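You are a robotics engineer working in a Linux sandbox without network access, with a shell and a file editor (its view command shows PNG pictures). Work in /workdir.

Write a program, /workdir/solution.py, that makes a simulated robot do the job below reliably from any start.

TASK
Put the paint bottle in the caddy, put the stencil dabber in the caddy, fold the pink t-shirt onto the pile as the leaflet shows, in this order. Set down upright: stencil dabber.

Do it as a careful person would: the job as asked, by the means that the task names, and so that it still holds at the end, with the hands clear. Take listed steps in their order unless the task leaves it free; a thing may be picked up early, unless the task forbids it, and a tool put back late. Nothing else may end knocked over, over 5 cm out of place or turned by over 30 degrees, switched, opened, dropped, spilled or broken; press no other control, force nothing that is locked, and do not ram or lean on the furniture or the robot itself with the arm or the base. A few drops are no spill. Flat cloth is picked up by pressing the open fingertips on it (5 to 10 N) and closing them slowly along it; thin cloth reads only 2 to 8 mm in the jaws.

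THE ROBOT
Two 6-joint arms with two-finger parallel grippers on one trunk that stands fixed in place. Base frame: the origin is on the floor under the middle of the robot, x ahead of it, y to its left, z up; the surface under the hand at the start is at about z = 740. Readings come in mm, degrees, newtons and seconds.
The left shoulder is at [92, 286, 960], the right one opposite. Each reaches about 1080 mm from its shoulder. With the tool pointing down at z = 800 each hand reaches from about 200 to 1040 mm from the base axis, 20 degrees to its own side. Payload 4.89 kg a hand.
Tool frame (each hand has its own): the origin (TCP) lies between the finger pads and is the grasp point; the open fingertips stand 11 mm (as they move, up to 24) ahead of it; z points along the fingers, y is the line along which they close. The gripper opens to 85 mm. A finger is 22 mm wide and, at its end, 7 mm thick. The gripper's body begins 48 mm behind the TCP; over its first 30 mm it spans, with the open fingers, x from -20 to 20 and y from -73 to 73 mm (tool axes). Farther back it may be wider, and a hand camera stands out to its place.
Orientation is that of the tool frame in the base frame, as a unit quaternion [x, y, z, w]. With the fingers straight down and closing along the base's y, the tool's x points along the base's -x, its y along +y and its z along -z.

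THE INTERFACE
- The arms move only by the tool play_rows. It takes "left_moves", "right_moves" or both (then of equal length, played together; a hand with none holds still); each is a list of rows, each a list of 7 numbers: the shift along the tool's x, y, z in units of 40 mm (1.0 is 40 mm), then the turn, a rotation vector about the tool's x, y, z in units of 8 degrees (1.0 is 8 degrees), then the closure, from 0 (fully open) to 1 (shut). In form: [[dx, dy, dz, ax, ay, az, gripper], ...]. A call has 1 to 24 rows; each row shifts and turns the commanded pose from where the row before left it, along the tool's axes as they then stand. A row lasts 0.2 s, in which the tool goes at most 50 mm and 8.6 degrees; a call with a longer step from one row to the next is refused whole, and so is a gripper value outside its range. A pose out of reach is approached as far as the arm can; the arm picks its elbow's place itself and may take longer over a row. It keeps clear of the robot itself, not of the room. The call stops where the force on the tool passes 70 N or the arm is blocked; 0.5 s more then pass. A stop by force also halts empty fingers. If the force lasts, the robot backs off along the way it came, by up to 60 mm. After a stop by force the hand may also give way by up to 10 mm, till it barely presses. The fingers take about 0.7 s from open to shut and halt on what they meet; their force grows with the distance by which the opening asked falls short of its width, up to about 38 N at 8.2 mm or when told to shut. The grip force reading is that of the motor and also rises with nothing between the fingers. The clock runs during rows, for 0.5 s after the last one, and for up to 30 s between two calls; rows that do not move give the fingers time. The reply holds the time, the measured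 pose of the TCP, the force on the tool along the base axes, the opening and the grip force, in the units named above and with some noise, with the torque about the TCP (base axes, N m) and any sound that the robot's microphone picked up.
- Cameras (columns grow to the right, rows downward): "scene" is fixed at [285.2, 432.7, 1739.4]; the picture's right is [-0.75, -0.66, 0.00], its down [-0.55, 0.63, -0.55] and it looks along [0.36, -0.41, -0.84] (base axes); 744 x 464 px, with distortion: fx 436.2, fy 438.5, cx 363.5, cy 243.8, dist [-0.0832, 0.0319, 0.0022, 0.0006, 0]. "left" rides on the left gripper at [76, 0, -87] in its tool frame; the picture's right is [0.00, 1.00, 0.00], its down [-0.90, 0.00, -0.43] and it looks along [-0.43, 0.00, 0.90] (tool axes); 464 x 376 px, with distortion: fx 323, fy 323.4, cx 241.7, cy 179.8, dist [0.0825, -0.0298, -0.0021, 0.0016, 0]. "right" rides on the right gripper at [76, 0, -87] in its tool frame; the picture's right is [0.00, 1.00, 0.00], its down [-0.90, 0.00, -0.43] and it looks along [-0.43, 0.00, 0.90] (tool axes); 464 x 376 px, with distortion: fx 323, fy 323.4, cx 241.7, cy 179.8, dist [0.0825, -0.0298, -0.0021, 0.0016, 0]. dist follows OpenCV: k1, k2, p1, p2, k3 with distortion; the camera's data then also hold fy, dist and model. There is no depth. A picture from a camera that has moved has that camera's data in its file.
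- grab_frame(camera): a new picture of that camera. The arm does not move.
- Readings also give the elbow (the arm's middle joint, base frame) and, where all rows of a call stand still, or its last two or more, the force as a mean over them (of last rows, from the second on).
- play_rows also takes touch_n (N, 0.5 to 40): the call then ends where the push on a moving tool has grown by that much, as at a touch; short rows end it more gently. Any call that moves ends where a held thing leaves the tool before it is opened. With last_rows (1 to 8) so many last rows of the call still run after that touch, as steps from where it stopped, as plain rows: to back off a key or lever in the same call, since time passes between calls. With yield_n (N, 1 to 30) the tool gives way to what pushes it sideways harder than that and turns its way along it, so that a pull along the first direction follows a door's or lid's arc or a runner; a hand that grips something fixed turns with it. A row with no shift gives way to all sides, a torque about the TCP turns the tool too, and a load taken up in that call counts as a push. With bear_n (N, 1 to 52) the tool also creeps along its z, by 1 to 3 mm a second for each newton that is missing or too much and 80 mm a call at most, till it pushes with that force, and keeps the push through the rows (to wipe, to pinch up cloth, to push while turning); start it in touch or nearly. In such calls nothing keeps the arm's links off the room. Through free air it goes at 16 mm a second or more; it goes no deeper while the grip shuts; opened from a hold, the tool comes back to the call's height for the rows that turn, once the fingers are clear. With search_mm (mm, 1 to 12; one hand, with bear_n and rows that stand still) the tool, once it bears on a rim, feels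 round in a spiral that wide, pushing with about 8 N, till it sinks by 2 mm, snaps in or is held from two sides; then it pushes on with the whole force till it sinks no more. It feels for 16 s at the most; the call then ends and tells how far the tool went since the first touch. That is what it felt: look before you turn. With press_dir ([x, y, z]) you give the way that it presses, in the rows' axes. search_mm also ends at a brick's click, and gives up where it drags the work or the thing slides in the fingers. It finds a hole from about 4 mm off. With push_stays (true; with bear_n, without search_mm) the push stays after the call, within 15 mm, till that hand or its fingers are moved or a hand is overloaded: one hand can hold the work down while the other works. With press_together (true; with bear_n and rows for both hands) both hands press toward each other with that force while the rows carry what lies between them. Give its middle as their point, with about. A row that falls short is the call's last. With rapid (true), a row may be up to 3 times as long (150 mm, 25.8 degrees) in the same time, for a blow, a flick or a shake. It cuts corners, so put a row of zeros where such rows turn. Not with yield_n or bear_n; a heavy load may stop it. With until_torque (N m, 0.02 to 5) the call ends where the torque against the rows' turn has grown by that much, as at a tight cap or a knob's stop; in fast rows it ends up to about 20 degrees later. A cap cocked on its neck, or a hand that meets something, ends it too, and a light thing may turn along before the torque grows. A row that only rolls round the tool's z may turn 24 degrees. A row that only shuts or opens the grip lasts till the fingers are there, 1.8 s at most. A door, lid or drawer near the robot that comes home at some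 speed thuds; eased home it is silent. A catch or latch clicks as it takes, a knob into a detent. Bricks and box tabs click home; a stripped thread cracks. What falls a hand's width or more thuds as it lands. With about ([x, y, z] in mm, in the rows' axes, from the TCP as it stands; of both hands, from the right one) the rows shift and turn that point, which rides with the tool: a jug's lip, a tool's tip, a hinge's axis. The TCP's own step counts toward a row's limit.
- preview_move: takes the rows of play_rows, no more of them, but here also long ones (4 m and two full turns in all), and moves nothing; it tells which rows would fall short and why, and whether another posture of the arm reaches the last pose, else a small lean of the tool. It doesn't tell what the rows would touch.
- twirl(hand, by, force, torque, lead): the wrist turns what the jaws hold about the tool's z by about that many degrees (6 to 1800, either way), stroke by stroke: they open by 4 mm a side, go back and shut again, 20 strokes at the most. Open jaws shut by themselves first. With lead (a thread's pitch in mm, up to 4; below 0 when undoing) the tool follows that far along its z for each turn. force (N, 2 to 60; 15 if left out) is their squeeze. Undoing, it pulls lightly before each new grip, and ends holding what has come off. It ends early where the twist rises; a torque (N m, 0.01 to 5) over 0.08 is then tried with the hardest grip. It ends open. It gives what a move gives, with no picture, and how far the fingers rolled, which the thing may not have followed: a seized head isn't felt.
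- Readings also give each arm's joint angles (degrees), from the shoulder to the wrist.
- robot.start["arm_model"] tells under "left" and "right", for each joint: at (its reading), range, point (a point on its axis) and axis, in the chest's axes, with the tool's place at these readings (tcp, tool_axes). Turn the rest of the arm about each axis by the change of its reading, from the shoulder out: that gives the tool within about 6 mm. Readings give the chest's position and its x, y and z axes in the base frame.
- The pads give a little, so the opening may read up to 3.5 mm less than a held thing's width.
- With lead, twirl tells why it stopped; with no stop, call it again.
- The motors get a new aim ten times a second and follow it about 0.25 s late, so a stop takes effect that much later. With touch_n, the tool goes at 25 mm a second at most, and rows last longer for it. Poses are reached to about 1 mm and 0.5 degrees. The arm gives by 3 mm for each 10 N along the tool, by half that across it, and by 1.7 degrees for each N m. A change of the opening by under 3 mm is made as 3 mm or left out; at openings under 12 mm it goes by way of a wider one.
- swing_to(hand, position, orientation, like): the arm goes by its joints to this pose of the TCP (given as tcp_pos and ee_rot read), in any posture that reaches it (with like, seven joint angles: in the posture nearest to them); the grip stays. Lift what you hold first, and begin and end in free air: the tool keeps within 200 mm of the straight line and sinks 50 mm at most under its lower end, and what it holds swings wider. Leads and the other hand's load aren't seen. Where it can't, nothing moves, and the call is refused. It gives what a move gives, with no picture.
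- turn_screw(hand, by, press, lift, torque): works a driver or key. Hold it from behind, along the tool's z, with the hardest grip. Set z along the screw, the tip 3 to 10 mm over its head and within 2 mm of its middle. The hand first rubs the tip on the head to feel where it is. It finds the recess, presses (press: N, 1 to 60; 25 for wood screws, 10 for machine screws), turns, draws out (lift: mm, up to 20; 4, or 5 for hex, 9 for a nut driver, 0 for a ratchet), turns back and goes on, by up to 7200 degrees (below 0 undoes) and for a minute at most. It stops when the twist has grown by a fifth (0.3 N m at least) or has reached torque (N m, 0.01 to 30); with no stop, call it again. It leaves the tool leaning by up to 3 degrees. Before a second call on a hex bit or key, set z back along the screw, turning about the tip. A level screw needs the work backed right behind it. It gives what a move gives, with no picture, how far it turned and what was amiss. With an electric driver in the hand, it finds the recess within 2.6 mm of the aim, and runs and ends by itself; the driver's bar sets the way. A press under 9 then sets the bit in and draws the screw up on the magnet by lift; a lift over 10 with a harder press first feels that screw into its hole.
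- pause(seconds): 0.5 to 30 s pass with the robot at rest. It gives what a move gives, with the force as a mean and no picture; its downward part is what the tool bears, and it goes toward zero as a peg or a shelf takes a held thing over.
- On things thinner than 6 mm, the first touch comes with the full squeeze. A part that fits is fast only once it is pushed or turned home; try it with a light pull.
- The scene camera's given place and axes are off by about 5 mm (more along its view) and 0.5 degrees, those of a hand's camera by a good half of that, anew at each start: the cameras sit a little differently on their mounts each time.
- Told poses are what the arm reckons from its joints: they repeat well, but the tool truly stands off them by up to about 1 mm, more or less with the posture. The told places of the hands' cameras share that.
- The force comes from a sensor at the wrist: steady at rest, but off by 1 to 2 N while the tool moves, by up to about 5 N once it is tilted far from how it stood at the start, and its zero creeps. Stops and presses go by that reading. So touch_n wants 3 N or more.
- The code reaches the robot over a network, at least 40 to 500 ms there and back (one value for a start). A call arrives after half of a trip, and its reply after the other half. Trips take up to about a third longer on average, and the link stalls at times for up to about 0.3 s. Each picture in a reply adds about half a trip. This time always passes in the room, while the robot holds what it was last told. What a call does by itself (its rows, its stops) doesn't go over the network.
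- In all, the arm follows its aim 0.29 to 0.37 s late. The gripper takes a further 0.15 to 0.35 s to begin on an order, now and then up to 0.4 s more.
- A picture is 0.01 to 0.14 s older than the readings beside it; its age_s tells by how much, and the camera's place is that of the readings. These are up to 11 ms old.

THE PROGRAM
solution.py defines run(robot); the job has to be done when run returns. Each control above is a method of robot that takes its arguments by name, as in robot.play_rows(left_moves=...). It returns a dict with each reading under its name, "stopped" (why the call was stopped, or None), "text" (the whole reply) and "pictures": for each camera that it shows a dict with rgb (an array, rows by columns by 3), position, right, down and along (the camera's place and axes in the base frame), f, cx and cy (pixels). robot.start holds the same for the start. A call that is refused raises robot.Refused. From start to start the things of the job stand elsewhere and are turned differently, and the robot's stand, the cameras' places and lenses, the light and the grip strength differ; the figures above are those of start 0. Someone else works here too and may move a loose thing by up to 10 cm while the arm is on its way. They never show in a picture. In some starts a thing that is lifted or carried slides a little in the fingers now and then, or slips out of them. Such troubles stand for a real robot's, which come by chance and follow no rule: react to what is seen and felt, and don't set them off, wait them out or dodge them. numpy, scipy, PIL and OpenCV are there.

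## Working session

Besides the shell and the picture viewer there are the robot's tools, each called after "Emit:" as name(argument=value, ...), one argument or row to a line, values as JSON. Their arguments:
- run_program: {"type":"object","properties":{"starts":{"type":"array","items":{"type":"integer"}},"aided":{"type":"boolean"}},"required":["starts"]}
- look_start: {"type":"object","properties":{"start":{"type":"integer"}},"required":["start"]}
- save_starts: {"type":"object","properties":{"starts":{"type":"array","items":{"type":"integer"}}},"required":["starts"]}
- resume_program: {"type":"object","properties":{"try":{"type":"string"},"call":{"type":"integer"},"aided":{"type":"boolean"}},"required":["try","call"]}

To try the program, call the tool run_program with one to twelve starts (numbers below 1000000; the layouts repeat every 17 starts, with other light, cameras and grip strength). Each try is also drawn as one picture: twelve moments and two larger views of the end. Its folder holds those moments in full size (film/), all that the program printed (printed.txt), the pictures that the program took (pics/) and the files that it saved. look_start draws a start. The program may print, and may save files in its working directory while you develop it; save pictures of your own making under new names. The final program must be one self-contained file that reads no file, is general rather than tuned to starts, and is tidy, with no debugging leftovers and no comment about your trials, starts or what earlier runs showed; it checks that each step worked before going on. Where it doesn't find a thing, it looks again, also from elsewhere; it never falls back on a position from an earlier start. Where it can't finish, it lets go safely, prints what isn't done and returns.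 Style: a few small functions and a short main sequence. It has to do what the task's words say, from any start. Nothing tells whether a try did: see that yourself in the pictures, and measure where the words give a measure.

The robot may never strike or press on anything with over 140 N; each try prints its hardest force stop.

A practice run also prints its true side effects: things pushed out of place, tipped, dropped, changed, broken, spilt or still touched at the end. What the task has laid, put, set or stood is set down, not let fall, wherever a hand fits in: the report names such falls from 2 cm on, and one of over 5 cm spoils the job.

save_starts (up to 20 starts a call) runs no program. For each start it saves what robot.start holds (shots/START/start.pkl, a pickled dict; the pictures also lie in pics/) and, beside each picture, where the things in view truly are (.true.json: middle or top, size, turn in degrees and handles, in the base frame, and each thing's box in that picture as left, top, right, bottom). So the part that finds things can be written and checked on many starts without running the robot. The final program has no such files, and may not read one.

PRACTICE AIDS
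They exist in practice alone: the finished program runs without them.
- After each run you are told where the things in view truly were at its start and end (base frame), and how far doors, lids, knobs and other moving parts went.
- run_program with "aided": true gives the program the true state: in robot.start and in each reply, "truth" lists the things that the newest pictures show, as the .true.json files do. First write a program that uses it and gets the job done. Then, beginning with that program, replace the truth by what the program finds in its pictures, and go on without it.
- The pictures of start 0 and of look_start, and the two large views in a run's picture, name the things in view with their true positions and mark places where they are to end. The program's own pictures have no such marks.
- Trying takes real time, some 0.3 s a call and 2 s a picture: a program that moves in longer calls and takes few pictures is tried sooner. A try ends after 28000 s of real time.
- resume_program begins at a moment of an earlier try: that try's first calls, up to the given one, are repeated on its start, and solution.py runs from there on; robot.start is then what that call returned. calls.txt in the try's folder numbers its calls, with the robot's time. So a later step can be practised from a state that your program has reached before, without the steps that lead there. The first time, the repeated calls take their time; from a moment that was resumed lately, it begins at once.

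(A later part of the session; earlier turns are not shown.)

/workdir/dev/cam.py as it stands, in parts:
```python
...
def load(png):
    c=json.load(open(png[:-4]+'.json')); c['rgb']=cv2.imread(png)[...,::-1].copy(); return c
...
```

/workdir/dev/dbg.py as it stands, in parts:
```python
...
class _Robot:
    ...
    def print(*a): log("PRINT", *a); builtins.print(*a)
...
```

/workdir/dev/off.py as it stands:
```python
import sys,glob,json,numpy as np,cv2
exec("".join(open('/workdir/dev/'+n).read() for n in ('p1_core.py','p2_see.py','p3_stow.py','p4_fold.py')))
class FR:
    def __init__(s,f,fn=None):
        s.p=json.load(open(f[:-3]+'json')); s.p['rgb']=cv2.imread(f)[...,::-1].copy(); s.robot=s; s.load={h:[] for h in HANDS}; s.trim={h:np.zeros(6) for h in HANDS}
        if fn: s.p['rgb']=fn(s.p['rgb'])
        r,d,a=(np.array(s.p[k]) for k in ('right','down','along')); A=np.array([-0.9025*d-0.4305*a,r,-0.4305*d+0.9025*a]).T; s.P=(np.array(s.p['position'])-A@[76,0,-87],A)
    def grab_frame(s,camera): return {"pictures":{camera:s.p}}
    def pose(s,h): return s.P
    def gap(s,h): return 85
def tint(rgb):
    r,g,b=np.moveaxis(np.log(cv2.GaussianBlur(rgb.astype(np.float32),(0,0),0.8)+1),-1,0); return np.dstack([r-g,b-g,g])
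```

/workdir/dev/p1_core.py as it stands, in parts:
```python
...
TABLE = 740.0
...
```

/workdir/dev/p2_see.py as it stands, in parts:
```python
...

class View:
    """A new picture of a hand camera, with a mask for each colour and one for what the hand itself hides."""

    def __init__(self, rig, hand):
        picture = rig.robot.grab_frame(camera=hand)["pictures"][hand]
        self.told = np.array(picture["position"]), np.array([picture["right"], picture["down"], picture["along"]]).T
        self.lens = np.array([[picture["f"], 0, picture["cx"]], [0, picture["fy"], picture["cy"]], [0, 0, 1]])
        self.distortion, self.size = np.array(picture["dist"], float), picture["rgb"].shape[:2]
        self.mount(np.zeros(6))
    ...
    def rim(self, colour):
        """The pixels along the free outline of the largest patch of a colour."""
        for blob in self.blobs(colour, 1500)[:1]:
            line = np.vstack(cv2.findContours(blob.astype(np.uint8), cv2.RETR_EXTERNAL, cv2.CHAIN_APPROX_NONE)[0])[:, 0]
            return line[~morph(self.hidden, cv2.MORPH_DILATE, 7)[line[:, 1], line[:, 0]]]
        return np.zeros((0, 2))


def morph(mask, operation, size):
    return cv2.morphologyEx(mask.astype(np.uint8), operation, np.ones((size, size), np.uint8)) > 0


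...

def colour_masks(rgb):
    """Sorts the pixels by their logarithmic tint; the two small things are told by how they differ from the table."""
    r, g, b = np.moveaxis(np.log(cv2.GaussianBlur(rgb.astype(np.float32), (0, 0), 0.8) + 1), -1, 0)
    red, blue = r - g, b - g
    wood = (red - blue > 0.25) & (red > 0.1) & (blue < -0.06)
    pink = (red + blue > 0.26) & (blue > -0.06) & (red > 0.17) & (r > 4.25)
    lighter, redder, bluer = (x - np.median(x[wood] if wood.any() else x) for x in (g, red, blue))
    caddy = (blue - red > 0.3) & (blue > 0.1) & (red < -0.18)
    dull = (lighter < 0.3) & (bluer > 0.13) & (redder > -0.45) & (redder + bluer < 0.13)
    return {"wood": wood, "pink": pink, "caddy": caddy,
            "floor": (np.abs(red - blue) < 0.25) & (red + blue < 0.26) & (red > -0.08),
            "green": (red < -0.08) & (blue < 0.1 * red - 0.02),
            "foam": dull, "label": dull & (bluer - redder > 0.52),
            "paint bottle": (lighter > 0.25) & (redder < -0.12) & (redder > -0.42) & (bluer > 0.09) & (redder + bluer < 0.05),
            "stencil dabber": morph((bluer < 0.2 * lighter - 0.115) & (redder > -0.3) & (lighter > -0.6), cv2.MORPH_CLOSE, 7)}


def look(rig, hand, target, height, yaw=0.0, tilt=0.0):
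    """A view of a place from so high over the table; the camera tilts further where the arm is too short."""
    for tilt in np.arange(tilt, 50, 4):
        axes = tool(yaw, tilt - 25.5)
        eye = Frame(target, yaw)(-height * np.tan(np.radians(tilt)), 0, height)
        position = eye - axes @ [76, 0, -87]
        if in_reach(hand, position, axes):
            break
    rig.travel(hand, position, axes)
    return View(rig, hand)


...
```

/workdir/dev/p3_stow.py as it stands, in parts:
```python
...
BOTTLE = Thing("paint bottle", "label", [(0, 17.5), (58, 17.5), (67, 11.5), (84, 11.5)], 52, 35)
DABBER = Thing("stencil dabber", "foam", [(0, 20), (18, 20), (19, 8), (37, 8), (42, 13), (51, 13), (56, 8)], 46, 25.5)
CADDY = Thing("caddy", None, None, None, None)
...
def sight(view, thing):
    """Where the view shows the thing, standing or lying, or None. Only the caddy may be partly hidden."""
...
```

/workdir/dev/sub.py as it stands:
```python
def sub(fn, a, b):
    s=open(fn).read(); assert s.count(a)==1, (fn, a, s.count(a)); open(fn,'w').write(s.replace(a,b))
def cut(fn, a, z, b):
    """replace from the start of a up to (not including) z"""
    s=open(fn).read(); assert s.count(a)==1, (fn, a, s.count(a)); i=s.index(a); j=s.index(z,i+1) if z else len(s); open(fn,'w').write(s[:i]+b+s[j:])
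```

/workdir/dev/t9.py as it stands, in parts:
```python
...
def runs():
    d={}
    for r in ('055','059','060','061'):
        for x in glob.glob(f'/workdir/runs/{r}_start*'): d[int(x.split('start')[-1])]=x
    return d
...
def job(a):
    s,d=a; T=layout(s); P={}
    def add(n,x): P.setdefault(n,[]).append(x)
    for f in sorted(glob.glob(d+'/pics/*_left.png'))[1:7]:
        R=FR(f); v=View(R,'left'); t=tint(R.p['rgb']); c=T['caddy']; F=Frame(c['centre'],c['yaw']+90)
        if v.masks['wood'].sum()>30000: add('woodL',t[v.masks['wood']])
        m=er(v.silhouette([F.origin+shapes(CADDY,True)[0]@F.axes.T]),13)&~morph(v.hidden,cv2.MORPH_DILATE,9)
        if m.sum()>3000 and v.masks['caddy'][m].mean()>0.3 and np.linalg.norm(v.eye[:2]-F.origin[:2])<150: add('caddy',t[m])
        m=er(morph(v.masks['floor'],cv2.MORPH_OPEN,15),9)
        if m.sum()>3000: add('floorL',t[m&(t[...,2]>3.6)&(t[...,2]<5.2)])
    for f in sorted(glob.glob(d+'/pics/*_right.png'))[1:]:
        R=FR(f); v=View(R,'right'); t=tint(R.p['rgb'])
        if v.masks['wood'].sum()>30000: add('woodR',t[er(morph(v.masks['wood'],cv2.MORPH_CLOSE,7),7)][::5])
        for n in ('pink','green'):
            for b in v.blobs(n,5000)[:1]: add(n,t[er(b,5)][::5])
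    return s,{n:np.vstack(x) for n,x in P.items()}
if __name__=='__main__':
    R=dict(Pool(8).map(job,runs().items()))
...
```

View /tmp/m.png

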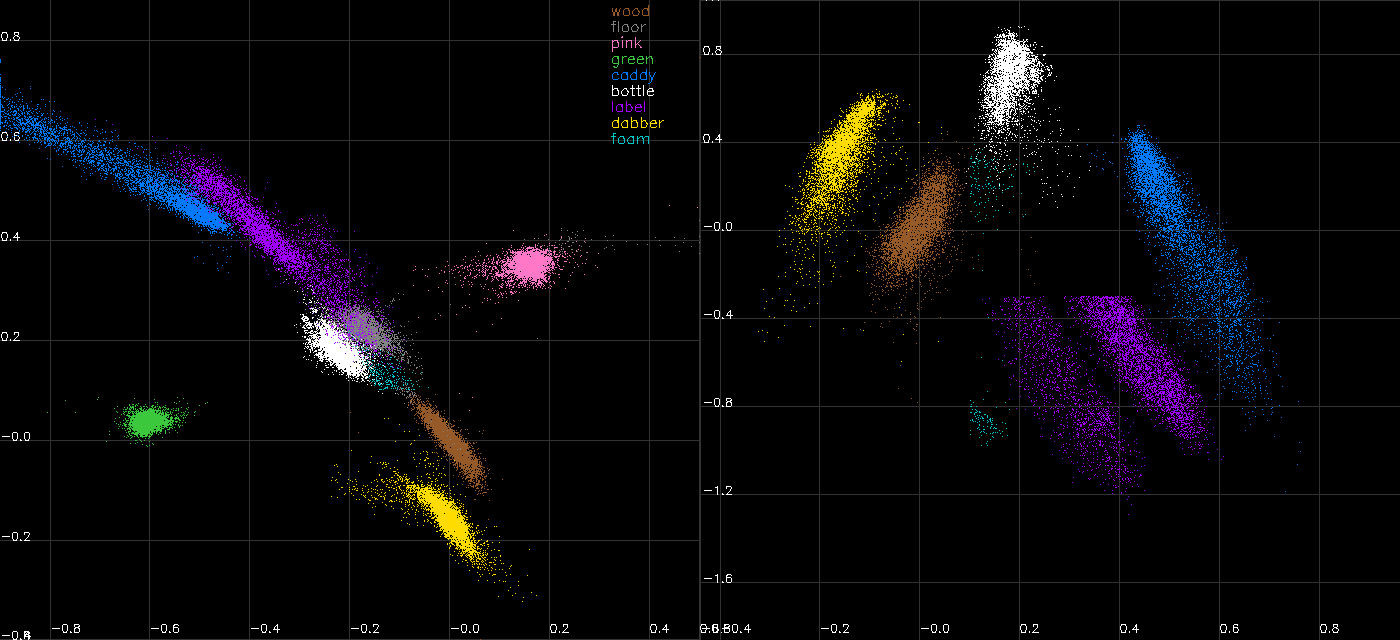

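```bash
cd /workdir/dev; cp p2_see.py p2_060.bak; python3 - <<'E'
from sub import *
cut("p2_see.py","def colour_masks(rgb):","def look(",'''def colour_masks(rgb):
    """Sorts the pixels by how their logarithmic tint differs from the table's, which cancels the light's colour."""
    r, g, b = np.moveaxis(np.log(cv2.GaussianBlur(rgb.astype(np.float32), (0, 0), 0.8) + 1), -1, 0)
    tints, brown = np.dstack([g, r - g, b - g]), (r - b > 0.28) & (r - g > 0.1) & (b - g < -0.08)
    table = np.median(tints[brown], axis=0) if brown.sum() > 2000 else WOOD_TINT
    lighter, redder, bluer = np.moveaxis(tints - table, -1, 0)
    cooler, pinker = bluer - redder, bluer + redder
    caddy = (bluer > 0.32) & (redder < 0.15 * lighter - 0.4)
    dull = (lighter < 0.3) & (bluer > 0.13) & (redder > -0.45) & (pinker < 0.13) & ~caddy
    return {"wood": (cooler < 0.23) & (redder > -0.16) & (bluer < 0.16),
            "floor": (cooler > 0.23) & (cooler < 0.74) & (redder > -0.35) & (pinker < 0.23),
            "pink": (pinker > 0.23) & (bluer > 0.17) & (redder > -0.1) & (r > 4.25),
            "green": (redder < -0.35) & (bluer < 0.19),
            "caddy": caddy, "foam": dull, "label": dull & (cooler > 0.52),
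            "paint bottle": (lighter > 0.25) & (redder < -0.12) & (redder > -0.42) & (bluer > 0.09) & (pinker < 0.05) & ~caddy,
            "stencil dabber": morph((bluer < 0.2 * lighter - 0.115) & (redder > -0.3) & (lighter > -0.6), cv2.MORPH_CLOSE, 7)}


''')
sub("p2_see.py","class View:","WOOD_TINT = (4.6, 0.26, -0.22)  # the logarithms of green, red / green and blue / green\n\n\nclass View:")
E
cat > t11.py <<'E'
from t9 import *
import off
new=off.colour_masks; s=open('p2_060.bak').read(); exec(s[s.index('def colour_masks'):s.index('def look(')]); old=colour_masks
def change(gr=0,gb=0,sat=1,gain=1,blur=0,noise=0):
    def fn(x):
        x=x.astype(np.float32); m=x.mean(-1,keepdims=True); x=(m+(x-m)*sat)*np.exp([gr,0,gb])*gain
        if blur: x=cv2.GaussianBlur(x,(0,0),blur)
        return np.clip(x+noise*np.random.randn(*x.shape),0,255).astype(np.uint8)
    return fn
CH=dict(same=change(),warm=change(.06,-.06),cool=change(-.06,.06),mag=change(.05,.05),grn=change(-.05,-.05),pale=change(sat=.82),rich=change(sat=1.2),dark=change(gain=.7),bright=change(gain=1.2),rough=change(blur=1,noise=4))
def job(a):
    s,d=a; out=[]
    L=sorted(glob.glob(d+'/pics/*_left.png'))[1:]; Rr=sorted(glob.glob(d+'/pics/*_right.png'))[1:]
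    rng=np.random.default_rng(s); L=[f for f in L if abs(json.load(open(f[:-3]+'json'))['position'][2]-TABLE-320)<6]
    for f in [L[k] for k in rng.permutation(len(L))[:5]]+[Rr[k] for k in rng.permutation(len(Rr))[:5]]:
        off.colour_masks=new; v0=View(FR(f),'left'); left='left' in f
        if left:
            ref={th.name:r for th in (CADDY,BOTTLE,DABBER) if (r:=sight(v0,th)) and np.linalg.norm(r.frame.origin[:2]-v0.eye[:2])<60}
        else: ref={c:p for c in ('pink','green') if len(p:=v0.rim(c))>300}
        for cn,fn in CH.items():
            R=FR(f,fn)
            for mn,m in (('old',old),('new',new)):
                off.colour_masks=m; v=View(R,'left')
                for n,r in ref.items():
                    if left:
                        q=sight(v,{t.name:t for t in (CADDY,BOTTLE,DABBER)}[n]); ok=bool(q) and q.upright==r.upright and np.linalg.norm(q.frame.origin-r.frame.origin)<4
                    else:
                        q=v.rim(n); ok=len(q)>0.8*len(r) and np.percentile(np.sqrt(((q[::3,None]-r[None])**2).sum(-1).min(1)),97)<3
                    out.append((n,cn,mn,ok,f))
    return out
if __name__=='__main__':
    O=sum(Pool(8).map(job,runs().items()),[]); pickle.dump(O,open('/tmp/O.pkl','wb'))
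    print(' '*20,*[c.rjust(6) for c in CH])
    for n in ('caddy','paint bottle','stencil dabber','pink','green'):
        for mn in ('old','new'): print(n.ljust(16),mn,*[f"{sum(not o[3] for o in O if o[:3]==(n,c,mn)):6}" for c in CH],'of',sum(o[:3]==(n,'same',mn) for o in O))
E
nproc; time python3 t11.py 2>&1 | tail -14
```

```text
2
                       same   warm   cool    mag    grn   pale   rich   dark bright  rough
caddy            old      0      3      0      3      0      0      0      0      0      0 of 98
caddy            new      0      0      0      0      0      0      0      0      0      0 of 98
paint bottle     old      0      0      0      0      0     43      0      0      0      0 of 75
paint bottle     new      0      0      0      0      0      0      0      0      0      0 of 75
stencil dabber   old      0      0      0      0      0      0      0      0      0      0 of 84
stencil dabber   new      0      0      0      0      0      0      0      0      0      0 of 84
pink             old      0      3      6      2      8      6      1      9     18      0 of 174
pink             new      0      4      4      2      4      7      0      9     25      0 of 174
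green            old      0      0      2      1      0      0      0      0      0      0 of 26
green            new      0      0      0      0      0      0      0      0      0      0 of 26
real	3m2.900s
user	5m50.796s
sys	0m8.782s
```

```bash
cd /workdir/dev && cat p2_see.py | head -150; cat t11.py
```

```text
# ---------------------------------------------------------------- seeing

WOOD_TINT = (4.6, 0.26, -0.22)  # the logarithms of green, red / green and blue / green


class View:
    """A new picture of a hand camera, with a mask for each colour and one for what the hand itself hides."""

    def __init__(self, rig, hand):
        picture = rig.robot.grab_frame(camera=hand)["pictures"][hand]
        self.told = np.array(picture["position"]), np.array([picture["right"], picture["down"], picture["along"]]).T
        self.lens = np.array([[picture["f"], 0, picture["cx"]], [0, picture["fy"], picture["cy"]], [0, 0, 1]])
        self.distortion, self.size = np.array(picture["dist"], float), picture["rgb"].shape[:2]
        self.mount(np.zeros(6))
        position, axes = rig.pose(hand)
        self.hidden = self.silhouette([position + part @ axes.T for part in finger_shapes(rig.gap(hand)) + rig.load[hand]])
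        self.hidden[:3] = self.hidden[-3:] = self.hidden[:, :3] = self.hidden[:, -3:] = True
        self.masks = {name: mask & ~self.hidden for name, mask in colour_masks(picture["rgb"]).items()}
        self.mount(rig.trim[hand])

    def mount(self, trim):
        eye, axes = self.told
        self.eye, self.axes = eye + axes @ trim[:3], axes @ Rotation.from_rotvec(np.radians(trim[3:])).as_matrix()

    def pixels(self, points):
        seen = (points - self.eye) @ self.axes
        rays = np.clip(seen / np.maximum(seen[:, 2:], 1), -1.5, 1.5)
        rays[:, 2] = 1
        return cv2.projectPoints(rays, np.zeros(3), np.zeros(3), self.lens, self.distortion)[0][:, 0]

    def points(self, pixels, height):
        """Where these pixels lie, if they are so high over the table."""
        flat = cv2.undistortPoints(np.array(pixels, float).reshape(-1, 1, 2), self.lens, self.distortion)[:, 0]
        rays = np.c_[flat, np.ones(len(flat))] @ self.axes.T
        return self.eye + rays * (TABLE + height - self.eye[2]) / np.minimum(rays[:, 2:], -1e-3)

    def silhouette(self, parts):
        mask = np.zeros(self.size, np.uint8)
        for part in parts:
            cv2.fillConvexPoly(mask, cv2.convexHull((self.pixels(part) * 8).astype(np.int32)), 1, shift=3)
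        return mask > 0

    def blobs(self, colour, least):
        """The patches of a colour with at least so many pixels, largest first."""
        _, labels, stats, _ = cv2.connectedComponentsWithStats(morph(self.masks[colour], cv2.MORPH_OPEN, 3).astype(np.uint8))
        return [labels == k for k in 1 + np.argsort(-stats[1:, 4]) if stats[k, 4] >= least]

    def rim(self, colour):
        """The pixels along the free outline of the largest patch of a colour."""
        for blob in self.blobs(colour, 1500)[:1]:
            line = np.vstack(cv2.findContours(blob.astype(np.uint8), cv2.RETR_EXTERNAL, cv2.CHAIN_APPROX_NONE)[0])[:, 0]
            return line[~morph(self.hidden, cv2.MORPH_DILATE, 7)[line[:, 1], line[:, 0]]]
        return np.zeros((0, 2))


def morph(mask, operation, size):
    return cv2.morphologyEx(mask.astype(np.uint8), operation, np.ones((size, size), np.uint8)) > 0


def finger_shapes(gap):
    inner, tip = gap / 2, 26 - 12 * (gap / OPEN) ** 2.5
    pad = [(x, inner + y, z) for x in (-14, 14) for y, z in ((-3, tip), (11, tip), (24, tip - 30), (-3, -45))]
    link = [(x, y, z) for x in (-20, 20) for y, z in ((inner + 30, tip - 45), (75, -55), (inner, -55))]
    return [np.array(pad + link) * [1, side, 1] for side in (1, -1)]


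def colour_masks(rgb):
    """Sorts the pixels by how their logarithmic tint differs from the table's, which cancels the light's colour."""
    r, g, b = np.moveaxis(np.log(cv2.GaussianBlur(rgb.astype(np.float32), (0, 0), 0.8) + 1), -1, 0)
    tints, brown = np.dstack([g, r - g, b - g]), (r - b > 0.28) & (r - g > 0.1) & (b - g < -0.08)
    table = np.median(tints[brown], axis=0) if brown.sum() > 2000 else WOOD_TINT
    lighter, redder, bluer = np.moveaxis(tints - table, -1, 0)
    cooler, pinker = bluer - redder, bluer + redder
    caddy = (bluer > 0.32) & (redder < 0.15 * lighter - 0.4)
    dull = (lighter < 0.3) & (bluer > 0.13) & (redder > -0.45) & (pinker < 0.13) & ~caddy
    return {"wood": (cooler < 0.23) & (redder > -0.16) & (bluer < 0.16),
            "floor": (cooler > 0.23) & (cooler < 0.74) & (redder > -0.35) & (pinker < 0.23),
            "pink": (pinker > 0.23) & (bluer > 0.17) & (redder > -0.1) & (r > 4.25),
            "green": (redder < -0.35) & (bluer < 0.19),
            "caddy": caddy, "foam": dull, "label": dull & (cooler > 0.52),
            "paint bottle": (lighter > 0.25) & (redder < -0.12) & (redder > -0.42) & (bluer > 0.09) & (pinker < 0.05) & ~caddy,
            "stencil dabber": morph((bluer < 0.2 * lighter - 0.115) & (redder > -0.3) & (lighter > -0.6), cv2.MORPH_CLOSE, 7)}


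def look(rig, hand, target, height, yaw=0.0, tilt=0.0):
    """A view of a place from so high over the table; the camera tilts further where the arm is too short."""
    for tilt in np.arange(tilt, 50, 4):
        axes = tool(yaw, tilt - 25.5)
        eye = Frame(target, yaw)(-height * np.tan(np.radians(tilt)), 0, height)
        position = eye - axes @ [76, 0, -87]
        if in_reach(hand, position, axes):
            break
    rig.travel(hand, position, axes)
    return View(rig, hand)


def outline(views, colour, height):
    rims = [(view, view.rim(colour)) for view in views]
    return np.vstack([np.zeros((0, 3))] + [view.points(rim, height) for view, rim in rims if len(rim)])


def distances(points, polygon):
    sides = np.roll(polygon, -1, axis=0) - polygon
    offsets = points[:, None] - polygon
    along = np.clip((offsets * sides).sum(-1) / (sides * sides).sum(-1), 0, 1)
    return np.linalg.norm(offsets - along[..., None] * sides, axis=-1).min(1)


def fit_outline(points, polygon, guess, scales=(30, 8, 2)):
    """The frame that lays the polygon on the points, and the share of them that it explains."""
    pose = [*guess.origin[:2], guess.yaw]
    for scale in scales:
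        pose = least_squares(lambda p: distances(Frame(p, p[2]).local(points[::2]), polygon), pose,
                             loss="cauchy", f_scale=scale, x_scale=[1, 1, 0.2]).x
    frame = Frame(pose, pose[2])
    return frame, np.mean(distances(frame.local(points), polygon) < 5)


def bounding_box(points, yaw):
    """The smallest rectangle round the points: its middle, headed near yaw, its length and its width."""
    frame = Frame(points.mean(0), yaw)
    middle, (length, width), angle = cv2.minAreaRect(frame.local(points).astype(np.float32))
    quarters = round(angle / 90)
    length, width = (width, length) if quarters % 2 else (length, width)
    return Frame(frame(*middle), yaw + angle - 90 * quarters), length, width

from t9 import *
import off
new=off.colour_masks; s=open('p2_060.bak').read(); exec(s[s.index('def colour_masks'):s.index('def look(')]); old=colour_masks
def change(gr=0,gb=0,sat=1,gain=1,blur=0,noise=0):
    def fn(x):
        x=x.astype(np.float32); m=x.mean(-1,keepdims=True); x=(m+(x-m)*sat)*np.exp([gr,0,gb])*gain
        if blur: x=cv2.GaussianBlur(x,(0,0),blur)
        return np.clip(x+noise*np.random.randn(*x.shape),0,255).astype(np.uint8)
    return fn
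CH=dict(same=change(),warm=change(.06,-.06),cool=change(-.06,.06),mag=change(.05,.05),grn=change(-.05,-.05),pale=change(sat=.82),rich=change(sat=1.2),dark=change(gain=.7),bright=change(gain=1.2),rough=change(blur=1,noise=4))
def job(a):
    s,d=a; out=[]
    L=sorted(glob.glob(d+'/pics/*_left.png'))[1:]; Rr=sorted(glob.glob(d+'/pics/*_right.png'))[1:]
    rng=np.random.default_rng(s); L=[f for f in L if abs(json.load(open(f[:-3]+'json'))['position'][2]-TABLE-320)<6]
    for f in [L[k] for k in rng.permutation(len(L))[:5]]+[Rr[k] for k in rng.permutation(len(Rr))[:5]]:
        off.colour_masks=new; v0=View(FR(f),'left'); left='left' in f
        if left:
            ref={th.name:r for th in (CADDY,BOTTLE,DABBER) if (r:=sight(v0,th)) and np.linalg.norm(r.frame.origin[:2]-v0.eye[:2])<60}
        else: ref={c:p for c in ('pink','green') if len(p:=v0.rim(c))>300}
        for cn,fn in CH.items():
            R=FR(f,fn)
            for mn,m in (('old',old),('new',new)):
                off.colour_masks=m; v=View(R,'left')
                for n,r in ref.items():
                    if left:
                        q=sight(v,{t.name:t for t in (CADDY,BOTTLE,DABBER)}[n]); ok=bool(q) and q.upright==r.upright and np.linalg.norm(q.frame.origin-r.frame.origin)<4
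                    else:
                        q=v.rim(n); ok=len(q)>0.8*len(r) and np.percentile(np.sqrt(((q[::3,None]-r[None])**2).sum(-1).min(1)),97)<3
                    out.append((n,cn,mn,ok,f))
    return out
if __name__=='__main__':
    O=sum(Pool(8).map(job,runs().items()),[]); pickle.dump(O,open('/tmp/O.pkl','wb'))
    print(' '*20,*[c.rjust(6) for c in CH])
    for n in ('caddy','paint bottle','stencil dabber','pink','green'):
        for mn in ('old','new'): print(n.ljust(16),mn,*[f"{sum(not o[3] for o in O if o[:3]==(n,c,mn)):6}" for c in CH],'of',sum(o[:3]==(n,'same',mn) for o in O))
```

```bash
cd /workdir/dev && cat p1_core.py p5_main.py; cat off.py; cat F
```

```text
"""Puts the paint bottle and the stencil dabber in the caddy, then folds the pink t-shirt onto the pile.

Lengths are in mm and angles in degrees. All things are found with the two hand cameras.
"""
from collections import namedtuple

import cv2
import numpy as np
from scipy.interpolate import PchipInterpolator
from scipy.optimize import least_squares, minimize
from scipy.spatial.transform import Rotation

TABLE = 740.0
UP = np.array([0.0, 0.0, 1.0])
HANDS = ("left", "right")
SHOULDER = {"left": np.array([60.0, 420.0, 960.0]), "right": np.array([60.0, -420.0, 960.0])}
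REST = {"left": np.array([420.0, 380.0, 1060.0]), "right": np.array([520.0, -380.0, 1060.0])}
TIP = 24.0  # how far the shut fingertips stand ahead of the TCP
SHUT, OPEN = 0.0, 85.0


class Trouble(Exception):
    """A step that could not be done."""


# ---------------------------------------------------------------- geometry

def turn(axis, angle):
    return Rotation.from_rotvec(np.radians(angle) * np.asarray(axis, float)).as_matrix()


def heading(vector):
    return np.degrees(np.arctan2(vector[1], vector[0]))


class Frame:
    """A place on the table: u runs along its heading, v to the left, z up from the table top."""

    def __init__(self, origin, yaw=0.0):
        self.origin, self.yaw = np.array([origin[0], origin[1], TABLE]), yaw
        self.axes = turn(UP, yaw)

    def __call__(self, u=0.0, v=0.0, z=0.0):
        return self.origin + self.axes @ [u, v, z]

    def local(self, points):
        return ((points - self.origin) @ self.axes)[..., :2]


def tool(yaw=0.0, lean=0.0):
    """Fingers down, closing across the heading yaw, with their tips leaning along it."""
    return turn(UP, yaw) @ turn([0, 1, 0], 180 - lean)


def edge_tool(frame, pitch, splay, roll):
    """Fingers above and below a cloth's near edge, pointing along u and down by pitch."""
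    return frame.axes @ turn([0, 1, 0], pitch) @ turn(UP, splay) @ turn([1, 0, 0], roll - 90) @ tool(0, 90)


def on_tips(place, axes, gap=None):
    """The waypoint that brings the middle of the shut fingertips to a place."""
    return place - TIP * axes[:, 2], axes, gap


def in_reach(hand, position, axes):
    """Whether the arm takes this pose with its elbow still bent."""
    wrist = position - 242 * axes[:, 2] - SHOULDER[hand]
    aside = np.degrees(np.arcsin(min(1, 127 / np.hypot(*wrist[:2]))))
    normal = turn(UP, heading(wrist) + (aside if hand == "left" else -aside))[:, 1]
    link = np.cross(axes[:, 2], normal)
    span = wrist - 100 * link / np.linalg.norm(link)
    return np.linalg.norm(span - normal * (span @ normal)) < 803


def reaching(hand, places, yaw):
    """Fingers down and headed along yaw, leaning away from the shoulder as little as reaches all the places."""
    across = turn(UP, heading(places[-1] - SHOULDER[hand]))[:, 1]
    leans = [turn(across, -lean) @ tool(yaw) for lean in range(0, 45, 3)]
    return next((axes for axes in leans if all(in_reach(hand, *on_tips(place, axes)[:2]) for place in places)), leans[-1])


def curve(count, *knots):
    """Samples of a smooth path through knots (place, angle, ...), slower at both ends."""
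    columns = [np.array(column, float) for column in zip(*knots)]
    length = np.r_[0, np.cumsum(np.linalg.norm(np.diff(columns[0], axis=0), axis=1))]
    t = np.arange(1, count + 1) / count
    return zip(*(PchipInterpolator(length, column)((t - 0.11 * np.sin(2 * np.pi * t)) * length[-1]) for column in columns))


# ---------------------------------------------------------------- motion

class Rig:
    """Moves the hands through waypoints (position, axes, gap), where None keeps what was before."""

    def __init__(self, robot):
        self.robot, self.reply = robot, robot.start
        self.aim = {hand: (*self.pose(hand), OPEN) for hand in HANDS}
        self.trim = {hand: np.zeros(6) for hand in HANDS}  # how each camera sits off its told mount
        self.load = {hand: [] for hand in HANDS}  # the convex parts of what each hand carries, in its tool frame

    def pose(self, hand):
        return np.array(self.reply[hand + "_tcp_pos"]), Rotation.from_quat(self.reply[hand + "_ee_rot"]).as_matrix()

    def gap(self, hand):
        return self.reply[hand + "_finger_gap"]

    def push(self, hand):
        return self.reply[hand + "_contact_force"][2]

    def rows(self, ways, step, swing):
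        """The rows that take the hands along their ways together, and where each hand ends."""
        at, rows = {hand: self.aim[hand] for hand in ways}, {hand: [] for hand in ways}
        for goals in zip(*ways.values()):
            goals = {hand: [old if new is None else new for old, new in zip(at[hand], (*goal, None, None, None))]
                     for hand, goal in zip(ways, goals)}
            spins = {hand: Rotation.from_matrix(at[hand][1].T @ goals[hand][1]).as_rotvec() for hand in ways}
            count = int(max(max(np.linalg.norm(goals[hand][0] - at[hand][0]) / step,
                                np.degrees(np.linalg.norm(spins[hand])) / swing) for hand in ways)) + 1
            for hand in ways:
                (start, axes, gap), (end, _, last_gap) = at[hand], goals[hand]
                for k in range(count):
                    now = axes @ Rotation.from_rotvec(spins[hand] * k / count).as_matrix()
                    rows[hand].append([*(now.T @ (end - start) / count / 40), *(np.degrees(spins[hand]) / count / 8),
                                       1 - np.clip(gap + (last_gap - gap) * (k + 1) / count, SHUT, OPEN) / OPEN])
            at = goals
        return {hand + "_moves": np.array(rows[hand]).tolist() for hand in ways}, at

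    def reaches(self, **ways):
        """Whether the hands could go these ways without meeting the robot; nothing moves."""
        return "every row is in reach" in self.robot.preview_move(**self.rows(ways, 1e4, 360)[0])["text"]

    def move(self, step=48.0, touch=None, **ways):
        """Plays the ways at up to step mm a row. Tells whether all hands got to their ends."""
        rows, ends = self.rows(ways, step, 8.4)
        count = len(next(iter(rows.values())))
        for part in np.array_split(np.arange(count), -(-count // 24)):
            played = {name: moves[part[0]:part[-1] + 1] for name, moves in rows.items()}
            self.reply = self.robot.play_rows(**played, **({"touch_n": touch} if touch else {}))
            if self.reply["stopped"] or "short" in self.reply["text"]:
                break
        arrived = not self.reply["stopped"] and all(np.linalg.norm(self.pose(hand)[0] - ends[hand][0]) < 8 for hand in ways)
        for hand in ways:
            pressing = arrived and self.push(hand) > 3
            self.aim[hand] = (*(ends[hand][:2] if pressing else self.pose(hand)), OPEN * (1 - played[hand + "_moves"][-1][6]))
        return arrived

    def must(self, what, step=48.0, **ways):
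        if not self.move(step, **ways):
            raise Trouble(f"the hands stopped short of {what}")

    def grip(self, **gaps):
        self.move(**{hand: [(None, None, gap)] for hand, gap in gaps.items()})

    def rise(self, height, *hands):
        """Lifts the hands until they are at least this high over the table, drawing a stretched arm in."""
        ways = {}
        for hand in hands:
            position, axes = self.pose(hand)
            if position[2] < TABLE + height - 5:
                goals = [Frame(position, heading(position - SHOULDER[hand]))(-back, 0, height) for back in range(0, 100, 10)]
                ways[hand] = [(next((goal for goal in goals if in_reach(hand, goal, axes)), goals[-1]),)]
        if ways:
            self.move(**ways)

    def travel(self, hand, position, axes):
        """Takes a hand high over the table to a pose, by way of its resting place if it cannot go straight."""
        way = [(position, axes, None if self.load[hand] else OPEN), (), ()]
        self.rise(190, hand)
        if not self.move(**{hand: way}):
            self.move(**{hand: [(REST[hand], tool())] + way})

    def park(self, hand):
        if np.linalg.norm(self.pose(hand)[0] - REST[hand]) > 10:
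            self.travel(hand, REST[hand], tool())

# ---------------------------------------------------------------- the job

def let_go(rig):
    """Lowers whatever is still held till it touches, opens the hands and lifts them clear."""
    holding = [hand for hand in HANDS if rig.aim[hand][2] < 1 and rig.gap(hand) > 0.8]
    if holding:
        rig.move(10, touch=5, **{hand: [(np.r_[rig.pose(hand)[0][:2], TABLE + 28],)] for hand in holding})
        rig.grip(**{hand: rig.gap(hand) + 25 for hand in holding})
    rig.rise(190, *HANDS)


def run(robot):
    rig, known = Rig(robot), {}
    steps = [("put the paint bottle in the caddy", lambda: stow(rig, BOTTLE, DABBER, known)),
             ("put the stencil dabber in the caddy", lambda: stow(rig, DABBER, BOTTLE, known)),
             ("fold the pink t-shirt onto the pile", lambda: fold_shirt(rig, known[CADDY.name]))]
    for number, (_, step) in enumerate(steps):
        try:
            step()
        except Exception as trouble:
            let_go(rig)
            print(f"Not done: {'; '.join(name for name, _ in steps[number:])} ({trouble}).")
            return
    print("Done.")
import sys,glob,json,numpy as np,cv2
exec("".join(open('/workdir/dev/'+n).read() for n in ('p1_core.py','p2_see.py','p3_stow.py','p4_fold.py')))
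class FR:
    def __init__(s,f,fn=None):
        s.p=json.load(open(f[:-3]+'json')); s.p['rgb']=cv2.imread(f)[...,::-1].copy(); s.robot=s; s.load={h:[] for h in HANDS}; s.trim={h:np.zeros(6) for h in HANDS}
        if fn: s.p['rgb']=fn(s.p['rgb'])
        r,d,a=(np.array(s.p[k]) for k in ('right','down','along')); A=np.array([-0.9025*d-0.4305*a,r,-0.4305*d+0.9025*a]).T; s.P=(np.array(s.p['position'])-A@[76,0,-87],A)
    def grab_frame(s,camera): return {"pictures":{camera:s.p}}
    def pose(s,h): return s.P
    def gap(s,h): return 85
def tint(rgb):
    r,g,b=np.moveaxis(np.log(cv2.GaussianBlur(rgb.astype(np.float32),(0,0),0.8)+1),-1,0); return np.dstack([r-g,b-g,g])
#!/usr/bin/env python3
# F run : offline judge of the end state from the program's own pictures
import sys,glob,json,numpy as np,cv2
sys.path.insert(0,'/workdir/dev')
exec("".join(open('/workdir/dev/'+n).read() for n in ('p1_core.py','p2_see.py','p3_stow.py','p4_fold.py')))
class FR:
    def __init__(s,f):
        s.p=json.load(open(f[:-3]+'json')); s.p['rgb']=cv2.imread(f)[...,::-1].copy(); s.robot=s; s.load={h:[] for h in HANDS}; s.trim={h:np.zeros(6) for h in HANDS}
        r,d,a=(np.array(s.p[k]) for k in ('right','down','along')); A=np.array([-0.9025*d-0.4305*a,r,-0.4305*d+0.9025*a]).T; s.P=(np.array(s.p['position'])-A@[76,0,-87],A)
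    def grab_frame(s,camera): return {"pictures":{camera:s.p}}
    def pose(s,h): return s.P
    def gap(s,h): return 85
ims=[]
for d in sorted(glob.glob(f'/workdir/runs/{sys.argv[1]}_start*'),key=lambda d:int(d.split('start')[-1])):
    s=d.split('start')[-1]; fs=sorted(glob.glob(d+'/pics/*_right.png'))
    if len(fs)<3: print(s,open(d+'/printed.txt').read().strip()); continue
    v=View(FR(fs[-1]),'right'); g=outline([View(FR(fs[-2]),'right')],'green',PILE_TOP-8); p=outline([v],'pink',PILE_TOP+16)
    if len(g)<300 or len(p)<200: print(s,'no end view',open(d+'/printed.txt').read().strip()); continue
    pile=fit_outline(g,FOLDED,bounding_box(g,0)[0],(8,3))[0]; b,l,w=bounding_box(p,pile.yaw)
    q=pile.local(p); G=pile.local(g)
    print(s,f"L{int(s)%17} size {l:.0f}x{w:.0f} yaw {b.yaw-pile.yaw:.0f} edges off",np.round(np.r_[q.min(0)-G.min(0),q.max(0)-G.max(0)]).astype(int).tolist(),open(d+'/printed.txt').read().strip())
    U,V=np.meshgrid(np.arange(150,-150,-1.),np.arange(130,-130,-1.),indexing='ij'); P=pile.origin+np.dstack([U,V,np.full_like(U,PILE_TOP+16)])@pile.axes.T
    px=v.pixels(P.reshape(-1,3)).reshape(300,260,2).astype(np.float32); im=cv2.remap(cv2.imread(fs[-1]),px[...,0],px[...,1],cv2.INTER_CUBIC)
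    cv2.rectangle(im,(40,40),(220,260),(255,255,0),1); cv2.putText(im,s,(3,16),0,0.6,(0,255,255),2); ims.append(im)
while len(ims)%6: ims.append(ims[0]*0)
cv2.imwrite('/tmp/m.png',np.vstack([np.hstack(ims[k:k+6]) for k in range(0,len(ims),6)]))
```

```bash
cd /workdir/dev && cat p3_stow.py
```

```text
# ---------------------------------------------------------------- the bottle and the dabber

Thing = namedtuple("Thing", "name dark_part profile grip_height grip_width")  # the profile lists (height, radius)
Sighting = namedtuple("Sighting", "frame upright score")
BOTTLE = Thing("paint bottle", "label", [(0, 17.5), (58, 17.5), (67, 11.5), (84, 11.5)], 52, 35)
DABBER = Thing("stencil dabber", "foam", [(0, 20), (18, 20), (19, 8), (37, 8), (42, 13), (51, 13), (56, 8)], 46, 25.5)
CADDY = Thing("caddy", None, None, None, None)
CADDY_INSIDE, CADDY_FLOOR, CADDY_RIM = np.array([65.0, 40.0]), 4.0, 35.0
SEARCH = [(600, 160), (820, 160), (600, -60), (600, 380), (820, 380), (820, -60), (440, 160)]


def shapes(thing, upright):
    """Convex parts in the thing's own frame; a lying one points along u, with its foot at the origin."""
    if thing is CADDY:
        return [np.array([(i * u, j * v, z) for i in (1, -1) for j in (1, -1)
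                          for u, v in ((70, 38), (68, 43), (63, 45)) for z in (0, CADDY_RIM)], float)]
    around = np.radians(np.arange(0, 360, 24))
    rings = [np.c_[r * np.cos(around), r * np.sin(around), np.full(len(around), z)] for z, r in thing.profile]
    if not upright:
        rings = [ring[:, [2, 1, 0]] + thing.profile[0][1] * UP for ring in rings]
    return [np.vstack(pair) for pair in zip(rings, rings[1:])]


def match(view, blob, parts, frame, free):
    """How well a shape at this frame covers a patch, from 0 to 1, and its area. The free pixels may fill it too."""
    model = view.silhouette([frame.origin + part @ frame.axes.T for part in parts]) & ~view.hidden
    return np.count_nonzero(model & (blob | free)) / np.count_nonzero(model | blob), np.count_nonzero(model)


def sight(view, thing):
    """Where the view shows the thing, standing or lying, or None. Only the caddy may be partly hidden."""
    if thing is CADDY:
        free = view.masks[BOTTLE.name] | view.masks[DABBER.name] | view.masks["foam"]
        stances = [(True, range(0, 180, 20))]
    else:
        free = morph(view.masks[thing.dark_part] | view.masks[thing.name], cv2.MORPH_CLOSE, 5)
        stances = [(True, [0]), (False, range(0, 360, 20))]
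    border, found = morph(view.hidden, cv2.MORPH_DILATE, 3), []
    for blob in view.blobs(thing.name, 150)[:5]:
        for upright, yaws in stances if thing is CADDY or np.count_nonzero(blob & border) < 5 else ():
            parts = shapes(thing, upright)
            middle = np.vstack(parts[-2:] if thing is BOTTLE else parts).mean(0)
            centre = view.points(np.argwhere(blob).mean(0)[::-1], middle[2])[0]

            def placed(pose):
                return Frame(Frame(centre[:2] + pose[:2], pose[2])(-middle[0]), pose[2])

            def misfit(pose):
                return -match(view, blob, parts, placed(pose), free)[0]

            first = min((np.array([0.0, 0.0, yaw]) for yaw in yaws), key=misfit)
            if misfit(first) < -0.35:
                best = minimize(misfit, first, method="Nelder-Mead", options={
                    "initial_simplex": first + np.vstack([np.zeros(3), np.diag([8, 8, 10])]), "xatol": 0.4, "fatol": 0.01})
                share, area = match(view, blob, parts, placed(best.x), free)
                if share > (0.66 if upright else 0.76):
                    found.append(Sighting(placed(best.x), upright, share + 0.2 * np.log(area) + 0.06 * upright))
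    return max(found, key=lambda seen: seen.score, default=None)


def find(rig, thing, last=None):
    """Looks where the thing was last seen, then all over the table, and confirms it from straight above."""
    for place in ([last.origin] if last else []) + SEARCH:
        for height in (400, 320, 320):
            seen = sight(look(rig, "left", Frame(place)(35), height), thing)
            if not seen:
                break
            if height < 400 and np.linalg.norm(seen.frame.origin - place) < 20:
                return seen
            place = seen.frame.origin
    raise Trouble(f"the {thing.name} was not found")


def lean_for(places, height):
    """The least lean with which the left hand reaches all these frames."""
    return next((lean for lean in range(0, 40, 3)
                 if all(in_reach("left", place(0, 0, height), tool(place.yaw, lean)) for place in places)), 40)


def outward(point):
    return Frame(point, heading(point - SHOULDER["left"]))


def pick(rig, thing, place, lean):
    """Takes a standing thing from above, looking again on the way down. Tells whether it is held."""
    axes = tool(place.yaw, lean)
    rig.rise(190, "left")
    for height in (200, 113):
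        before = (height - 95) * np.tan(np.radians(lean))
        rig.must(f"the {thing.name}", left=[(place(-before, 0, height), axes, OPEN), (), ()])
        seen = sight(View(rig, "left"), thing)
        if not seen or not seen.upright or np.linalg.norm(seen.frame.origin - place.origin) > 15:
            return False
        place = seen.frame
    narrowed = [(place(0, 0, 113), None, thing.grip_width + 24), (), (place(0, 0, thing.grip_height),)]
    if rig.move(5, touch=7, left=narrowed):
        rig.grip(left=SHUT)
    return holds(rig)


def holds(rig):
    return rig.aim["left"][2] < 1 and rig.gap("left") > 14


def set_down(rig, place, axes, height):
    """Lowers what the left hand holds till it stands, lets go and lifts clear."""
    rig.move(20, left=[(place(0, 0, height + 22), axes)])
    rig.move(4, touch=4, left=[(place(0, 0, height - 12),)])
    rig.grip(left=rig.gap("left") + 14)
    rig.rise(150, "left")


def carry(rig, thing, caddy, spot, lean):
    """Takes the held thing low over the table to a spot in the caddy and sets it down there."""
    height = thing.grip_height + 68
    rig.move(20, left=[(np.r_[rig.pose("left")[0][:2], TABLE + height],)])
    for _ in range(3):
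        place = outward(caddy(spot))
        if not holds(rig) or not rig.move(24, left=[(place(0, 0, height), tool(place.yaw, lean)), (), ()]):
            return
        view = View(rig, "left")
        clear = ~morph(view.hidden | view.masks[BOTTLE.name], cv2.MORPH_DILATE, 25)
        expected, blue = view.silhouette([caddy.origin + shapes(CADDY, True)[0] @ caddy.axes.T]), view.masks["caddy"]
        if np.count_nonzero(clear & expected & blue) > 0.8 * np.count_nonzero(clear & (expected | blue)):
            return set_down(rig, place, tool(place.yaw, lean), thing.grip_height + CADDY_FLOOR)
        caddy = facing(find(rig, CADDY, caddy).frame, caddy.yaw)
    raise Trouble("the caddy would not stay in place")


def facing(frame, yaw):
    """The frame, turned half round if that brings its heading nearer to yaw."""
    return Frame(frame.origin, yaw + (frame.yaw - yaw + 90) % 180 - 90)


def free_spot(rig):
    """The place well in reach, headed outward, that has most bare table round it."""
    view = look(rig, "left", (700, 280), 480)
    bare = morph(view.masks["wood"], cv2.MORPH_CLOSE, 9) & ~morph(view.masks[DABBER.name], cv2.MORPH_OPEN, 7) & ~view.hidden
    room = cv2.distanceTransform(bare.astype(np.uint8), cv2.DIST_L2, 3).ravel()
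    places = view.points(np.argwhere(np.ones(view.size))[:, ::-1], 0)
    handy = np.abs(np.linalg.norm((places - SHOULDER["left"])[:, :2], axis=1) - 640) < 140
    return outward(places[np.argmax(room * handy)])


def take_lying(rig, thing, lying, along, lean):
    """Takes and lifts a fallen thing so far from its foot, the fingers leaning toward it. Returns their heading, or None."""
    place, width = outward(lying(along + 14 * np.tan(np.radians(lean)))), 2 * np.interp(along, *zip(*thing.profile))
    yaw = place.yaw + np.clip((lying.yaw - place.yaw) % 360 - 180, -145, 145)
    axes = tool(yaw, lean) if lean else reaching("left", [place(0, 0, 130)], yaw)
    rig.travel("left", place(-100, 0, 200), tool(place.yaw))
    rig.must(f"the {thing.name}", left=[(place(-50, 0, 180), axes), (place(0, 0, 130), None, width + 18), (), ()])
    rig.move(5, touch=5, left=[(place(0, 0, 15),)])
    if rig.pose("left")[0][2] < TABLE + 40:
        rig.move(left=[(rig.pose("left")[0] + 3 * UP,)])
        rig.grip(left=SHUT)
    if abs(rig.gap("left") - width) > 2.2:
        rig.grip(left=width + 18)
    rig.move(20, left=[(place(0, 0, 125),)])
    return yaw if holds(rig) else None


def stand_up(rig, thing, lying, along):
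    """Lays a fallen thing on a free spot with its foot outward, takes it again aslant and stands it there."""
    spot = free_spot(rig)
    yaw = take_lying(rig, thing, lying, along, 0)
    if yaw is None:
        return lying
    axes, place = turn(UP, spot.yaw - yaw) @ rig.aim["left"][1], Frame(spot(70 - along))
    rig.move(24, left=[(place(0, 0, 135), axes)])
    set_down(rig, place, axes, 28)
    seen = find(rig, thing, spot)
    if not seen.upright and take_lying(rig, thing, seen.frame, thing.grip_height - 4, 38) is not None:
        upright = tool(spot.yaw + 135, -52)
        rig.move(24, left=[(spot(0, 0, 150), tool(spot.yaw + 65)), (spot(0, 0, 110), upright)])
        set_down(rig, spot, upright, thing.grip_height + 7)
        rig.move(left=[(spot(0, 0, 200), tool(spot.yaw + 65), OPEN)])
    return spot


def stow(rig, thing, other, known):
    """Stands the thing in the caddy, in the end that leaves most room for the other one."""
    rig.park("right")
    for attempt in range(8):
        for each in (CADDY, other, thing):
            seen = find(rig, each, known.get(each.name))
            known[each.name] = seen.frame
        caddy, neighbour = known[CADDY.name], known[other.name].origin
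        inside = caddy.local(seen.frame.origin)
        if seen.upright and np.all(np.abs(inside) < CADDY_INSIDE - 12) and (thing is DABBER or abs(inside[0]) > 15):
            return
        if not seen.upright:
            known[thing.name] = stand_up(rig, thing, seen.frame, (thing.grip_height - 4, 10)[attempt % 2])
            continue
        spot = -31 * np.sign(caddy.local(neighbour)[0] or 1)
        wall = caddy(*np.clip(inside, -CADDY_INSIDE, CADDY_INSIDE))
        nearest = min((neighbour, wall) if np.any(np.abs(inside) > CADDY_INSIDE) else (neighbour,),
                      key=lambda point: np.linalg.norm(point - seen.frame.origin)) - seen.frame.origin
        place = outward(seen.frame.origin)
        if np.linalg.norm(nearest) < 110:
            place = facing(Frame(place.origin, heading(nearest)), place.yaw)
        lean = lean_for([place, outward(caddy(spot))], 130)
        if pick(rig, thing, place, lean):
            rig.load["left"] = [(part * [1.15, 1.15, 1] - thing.grip_height * UP) @ rig.pose("left")[1]
                                for part in shapes(thing, True)]
            carry(rig, thing, caddy, spot, lean)
            known[thing.name], rig.load["left"] = Frame(rig.pose("left")[0]), []
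        rig.grip(left=max(rig.aim["left"][2], 50))
    raise Trouble(f"the {thing.name} would not stand in the caddy")
```

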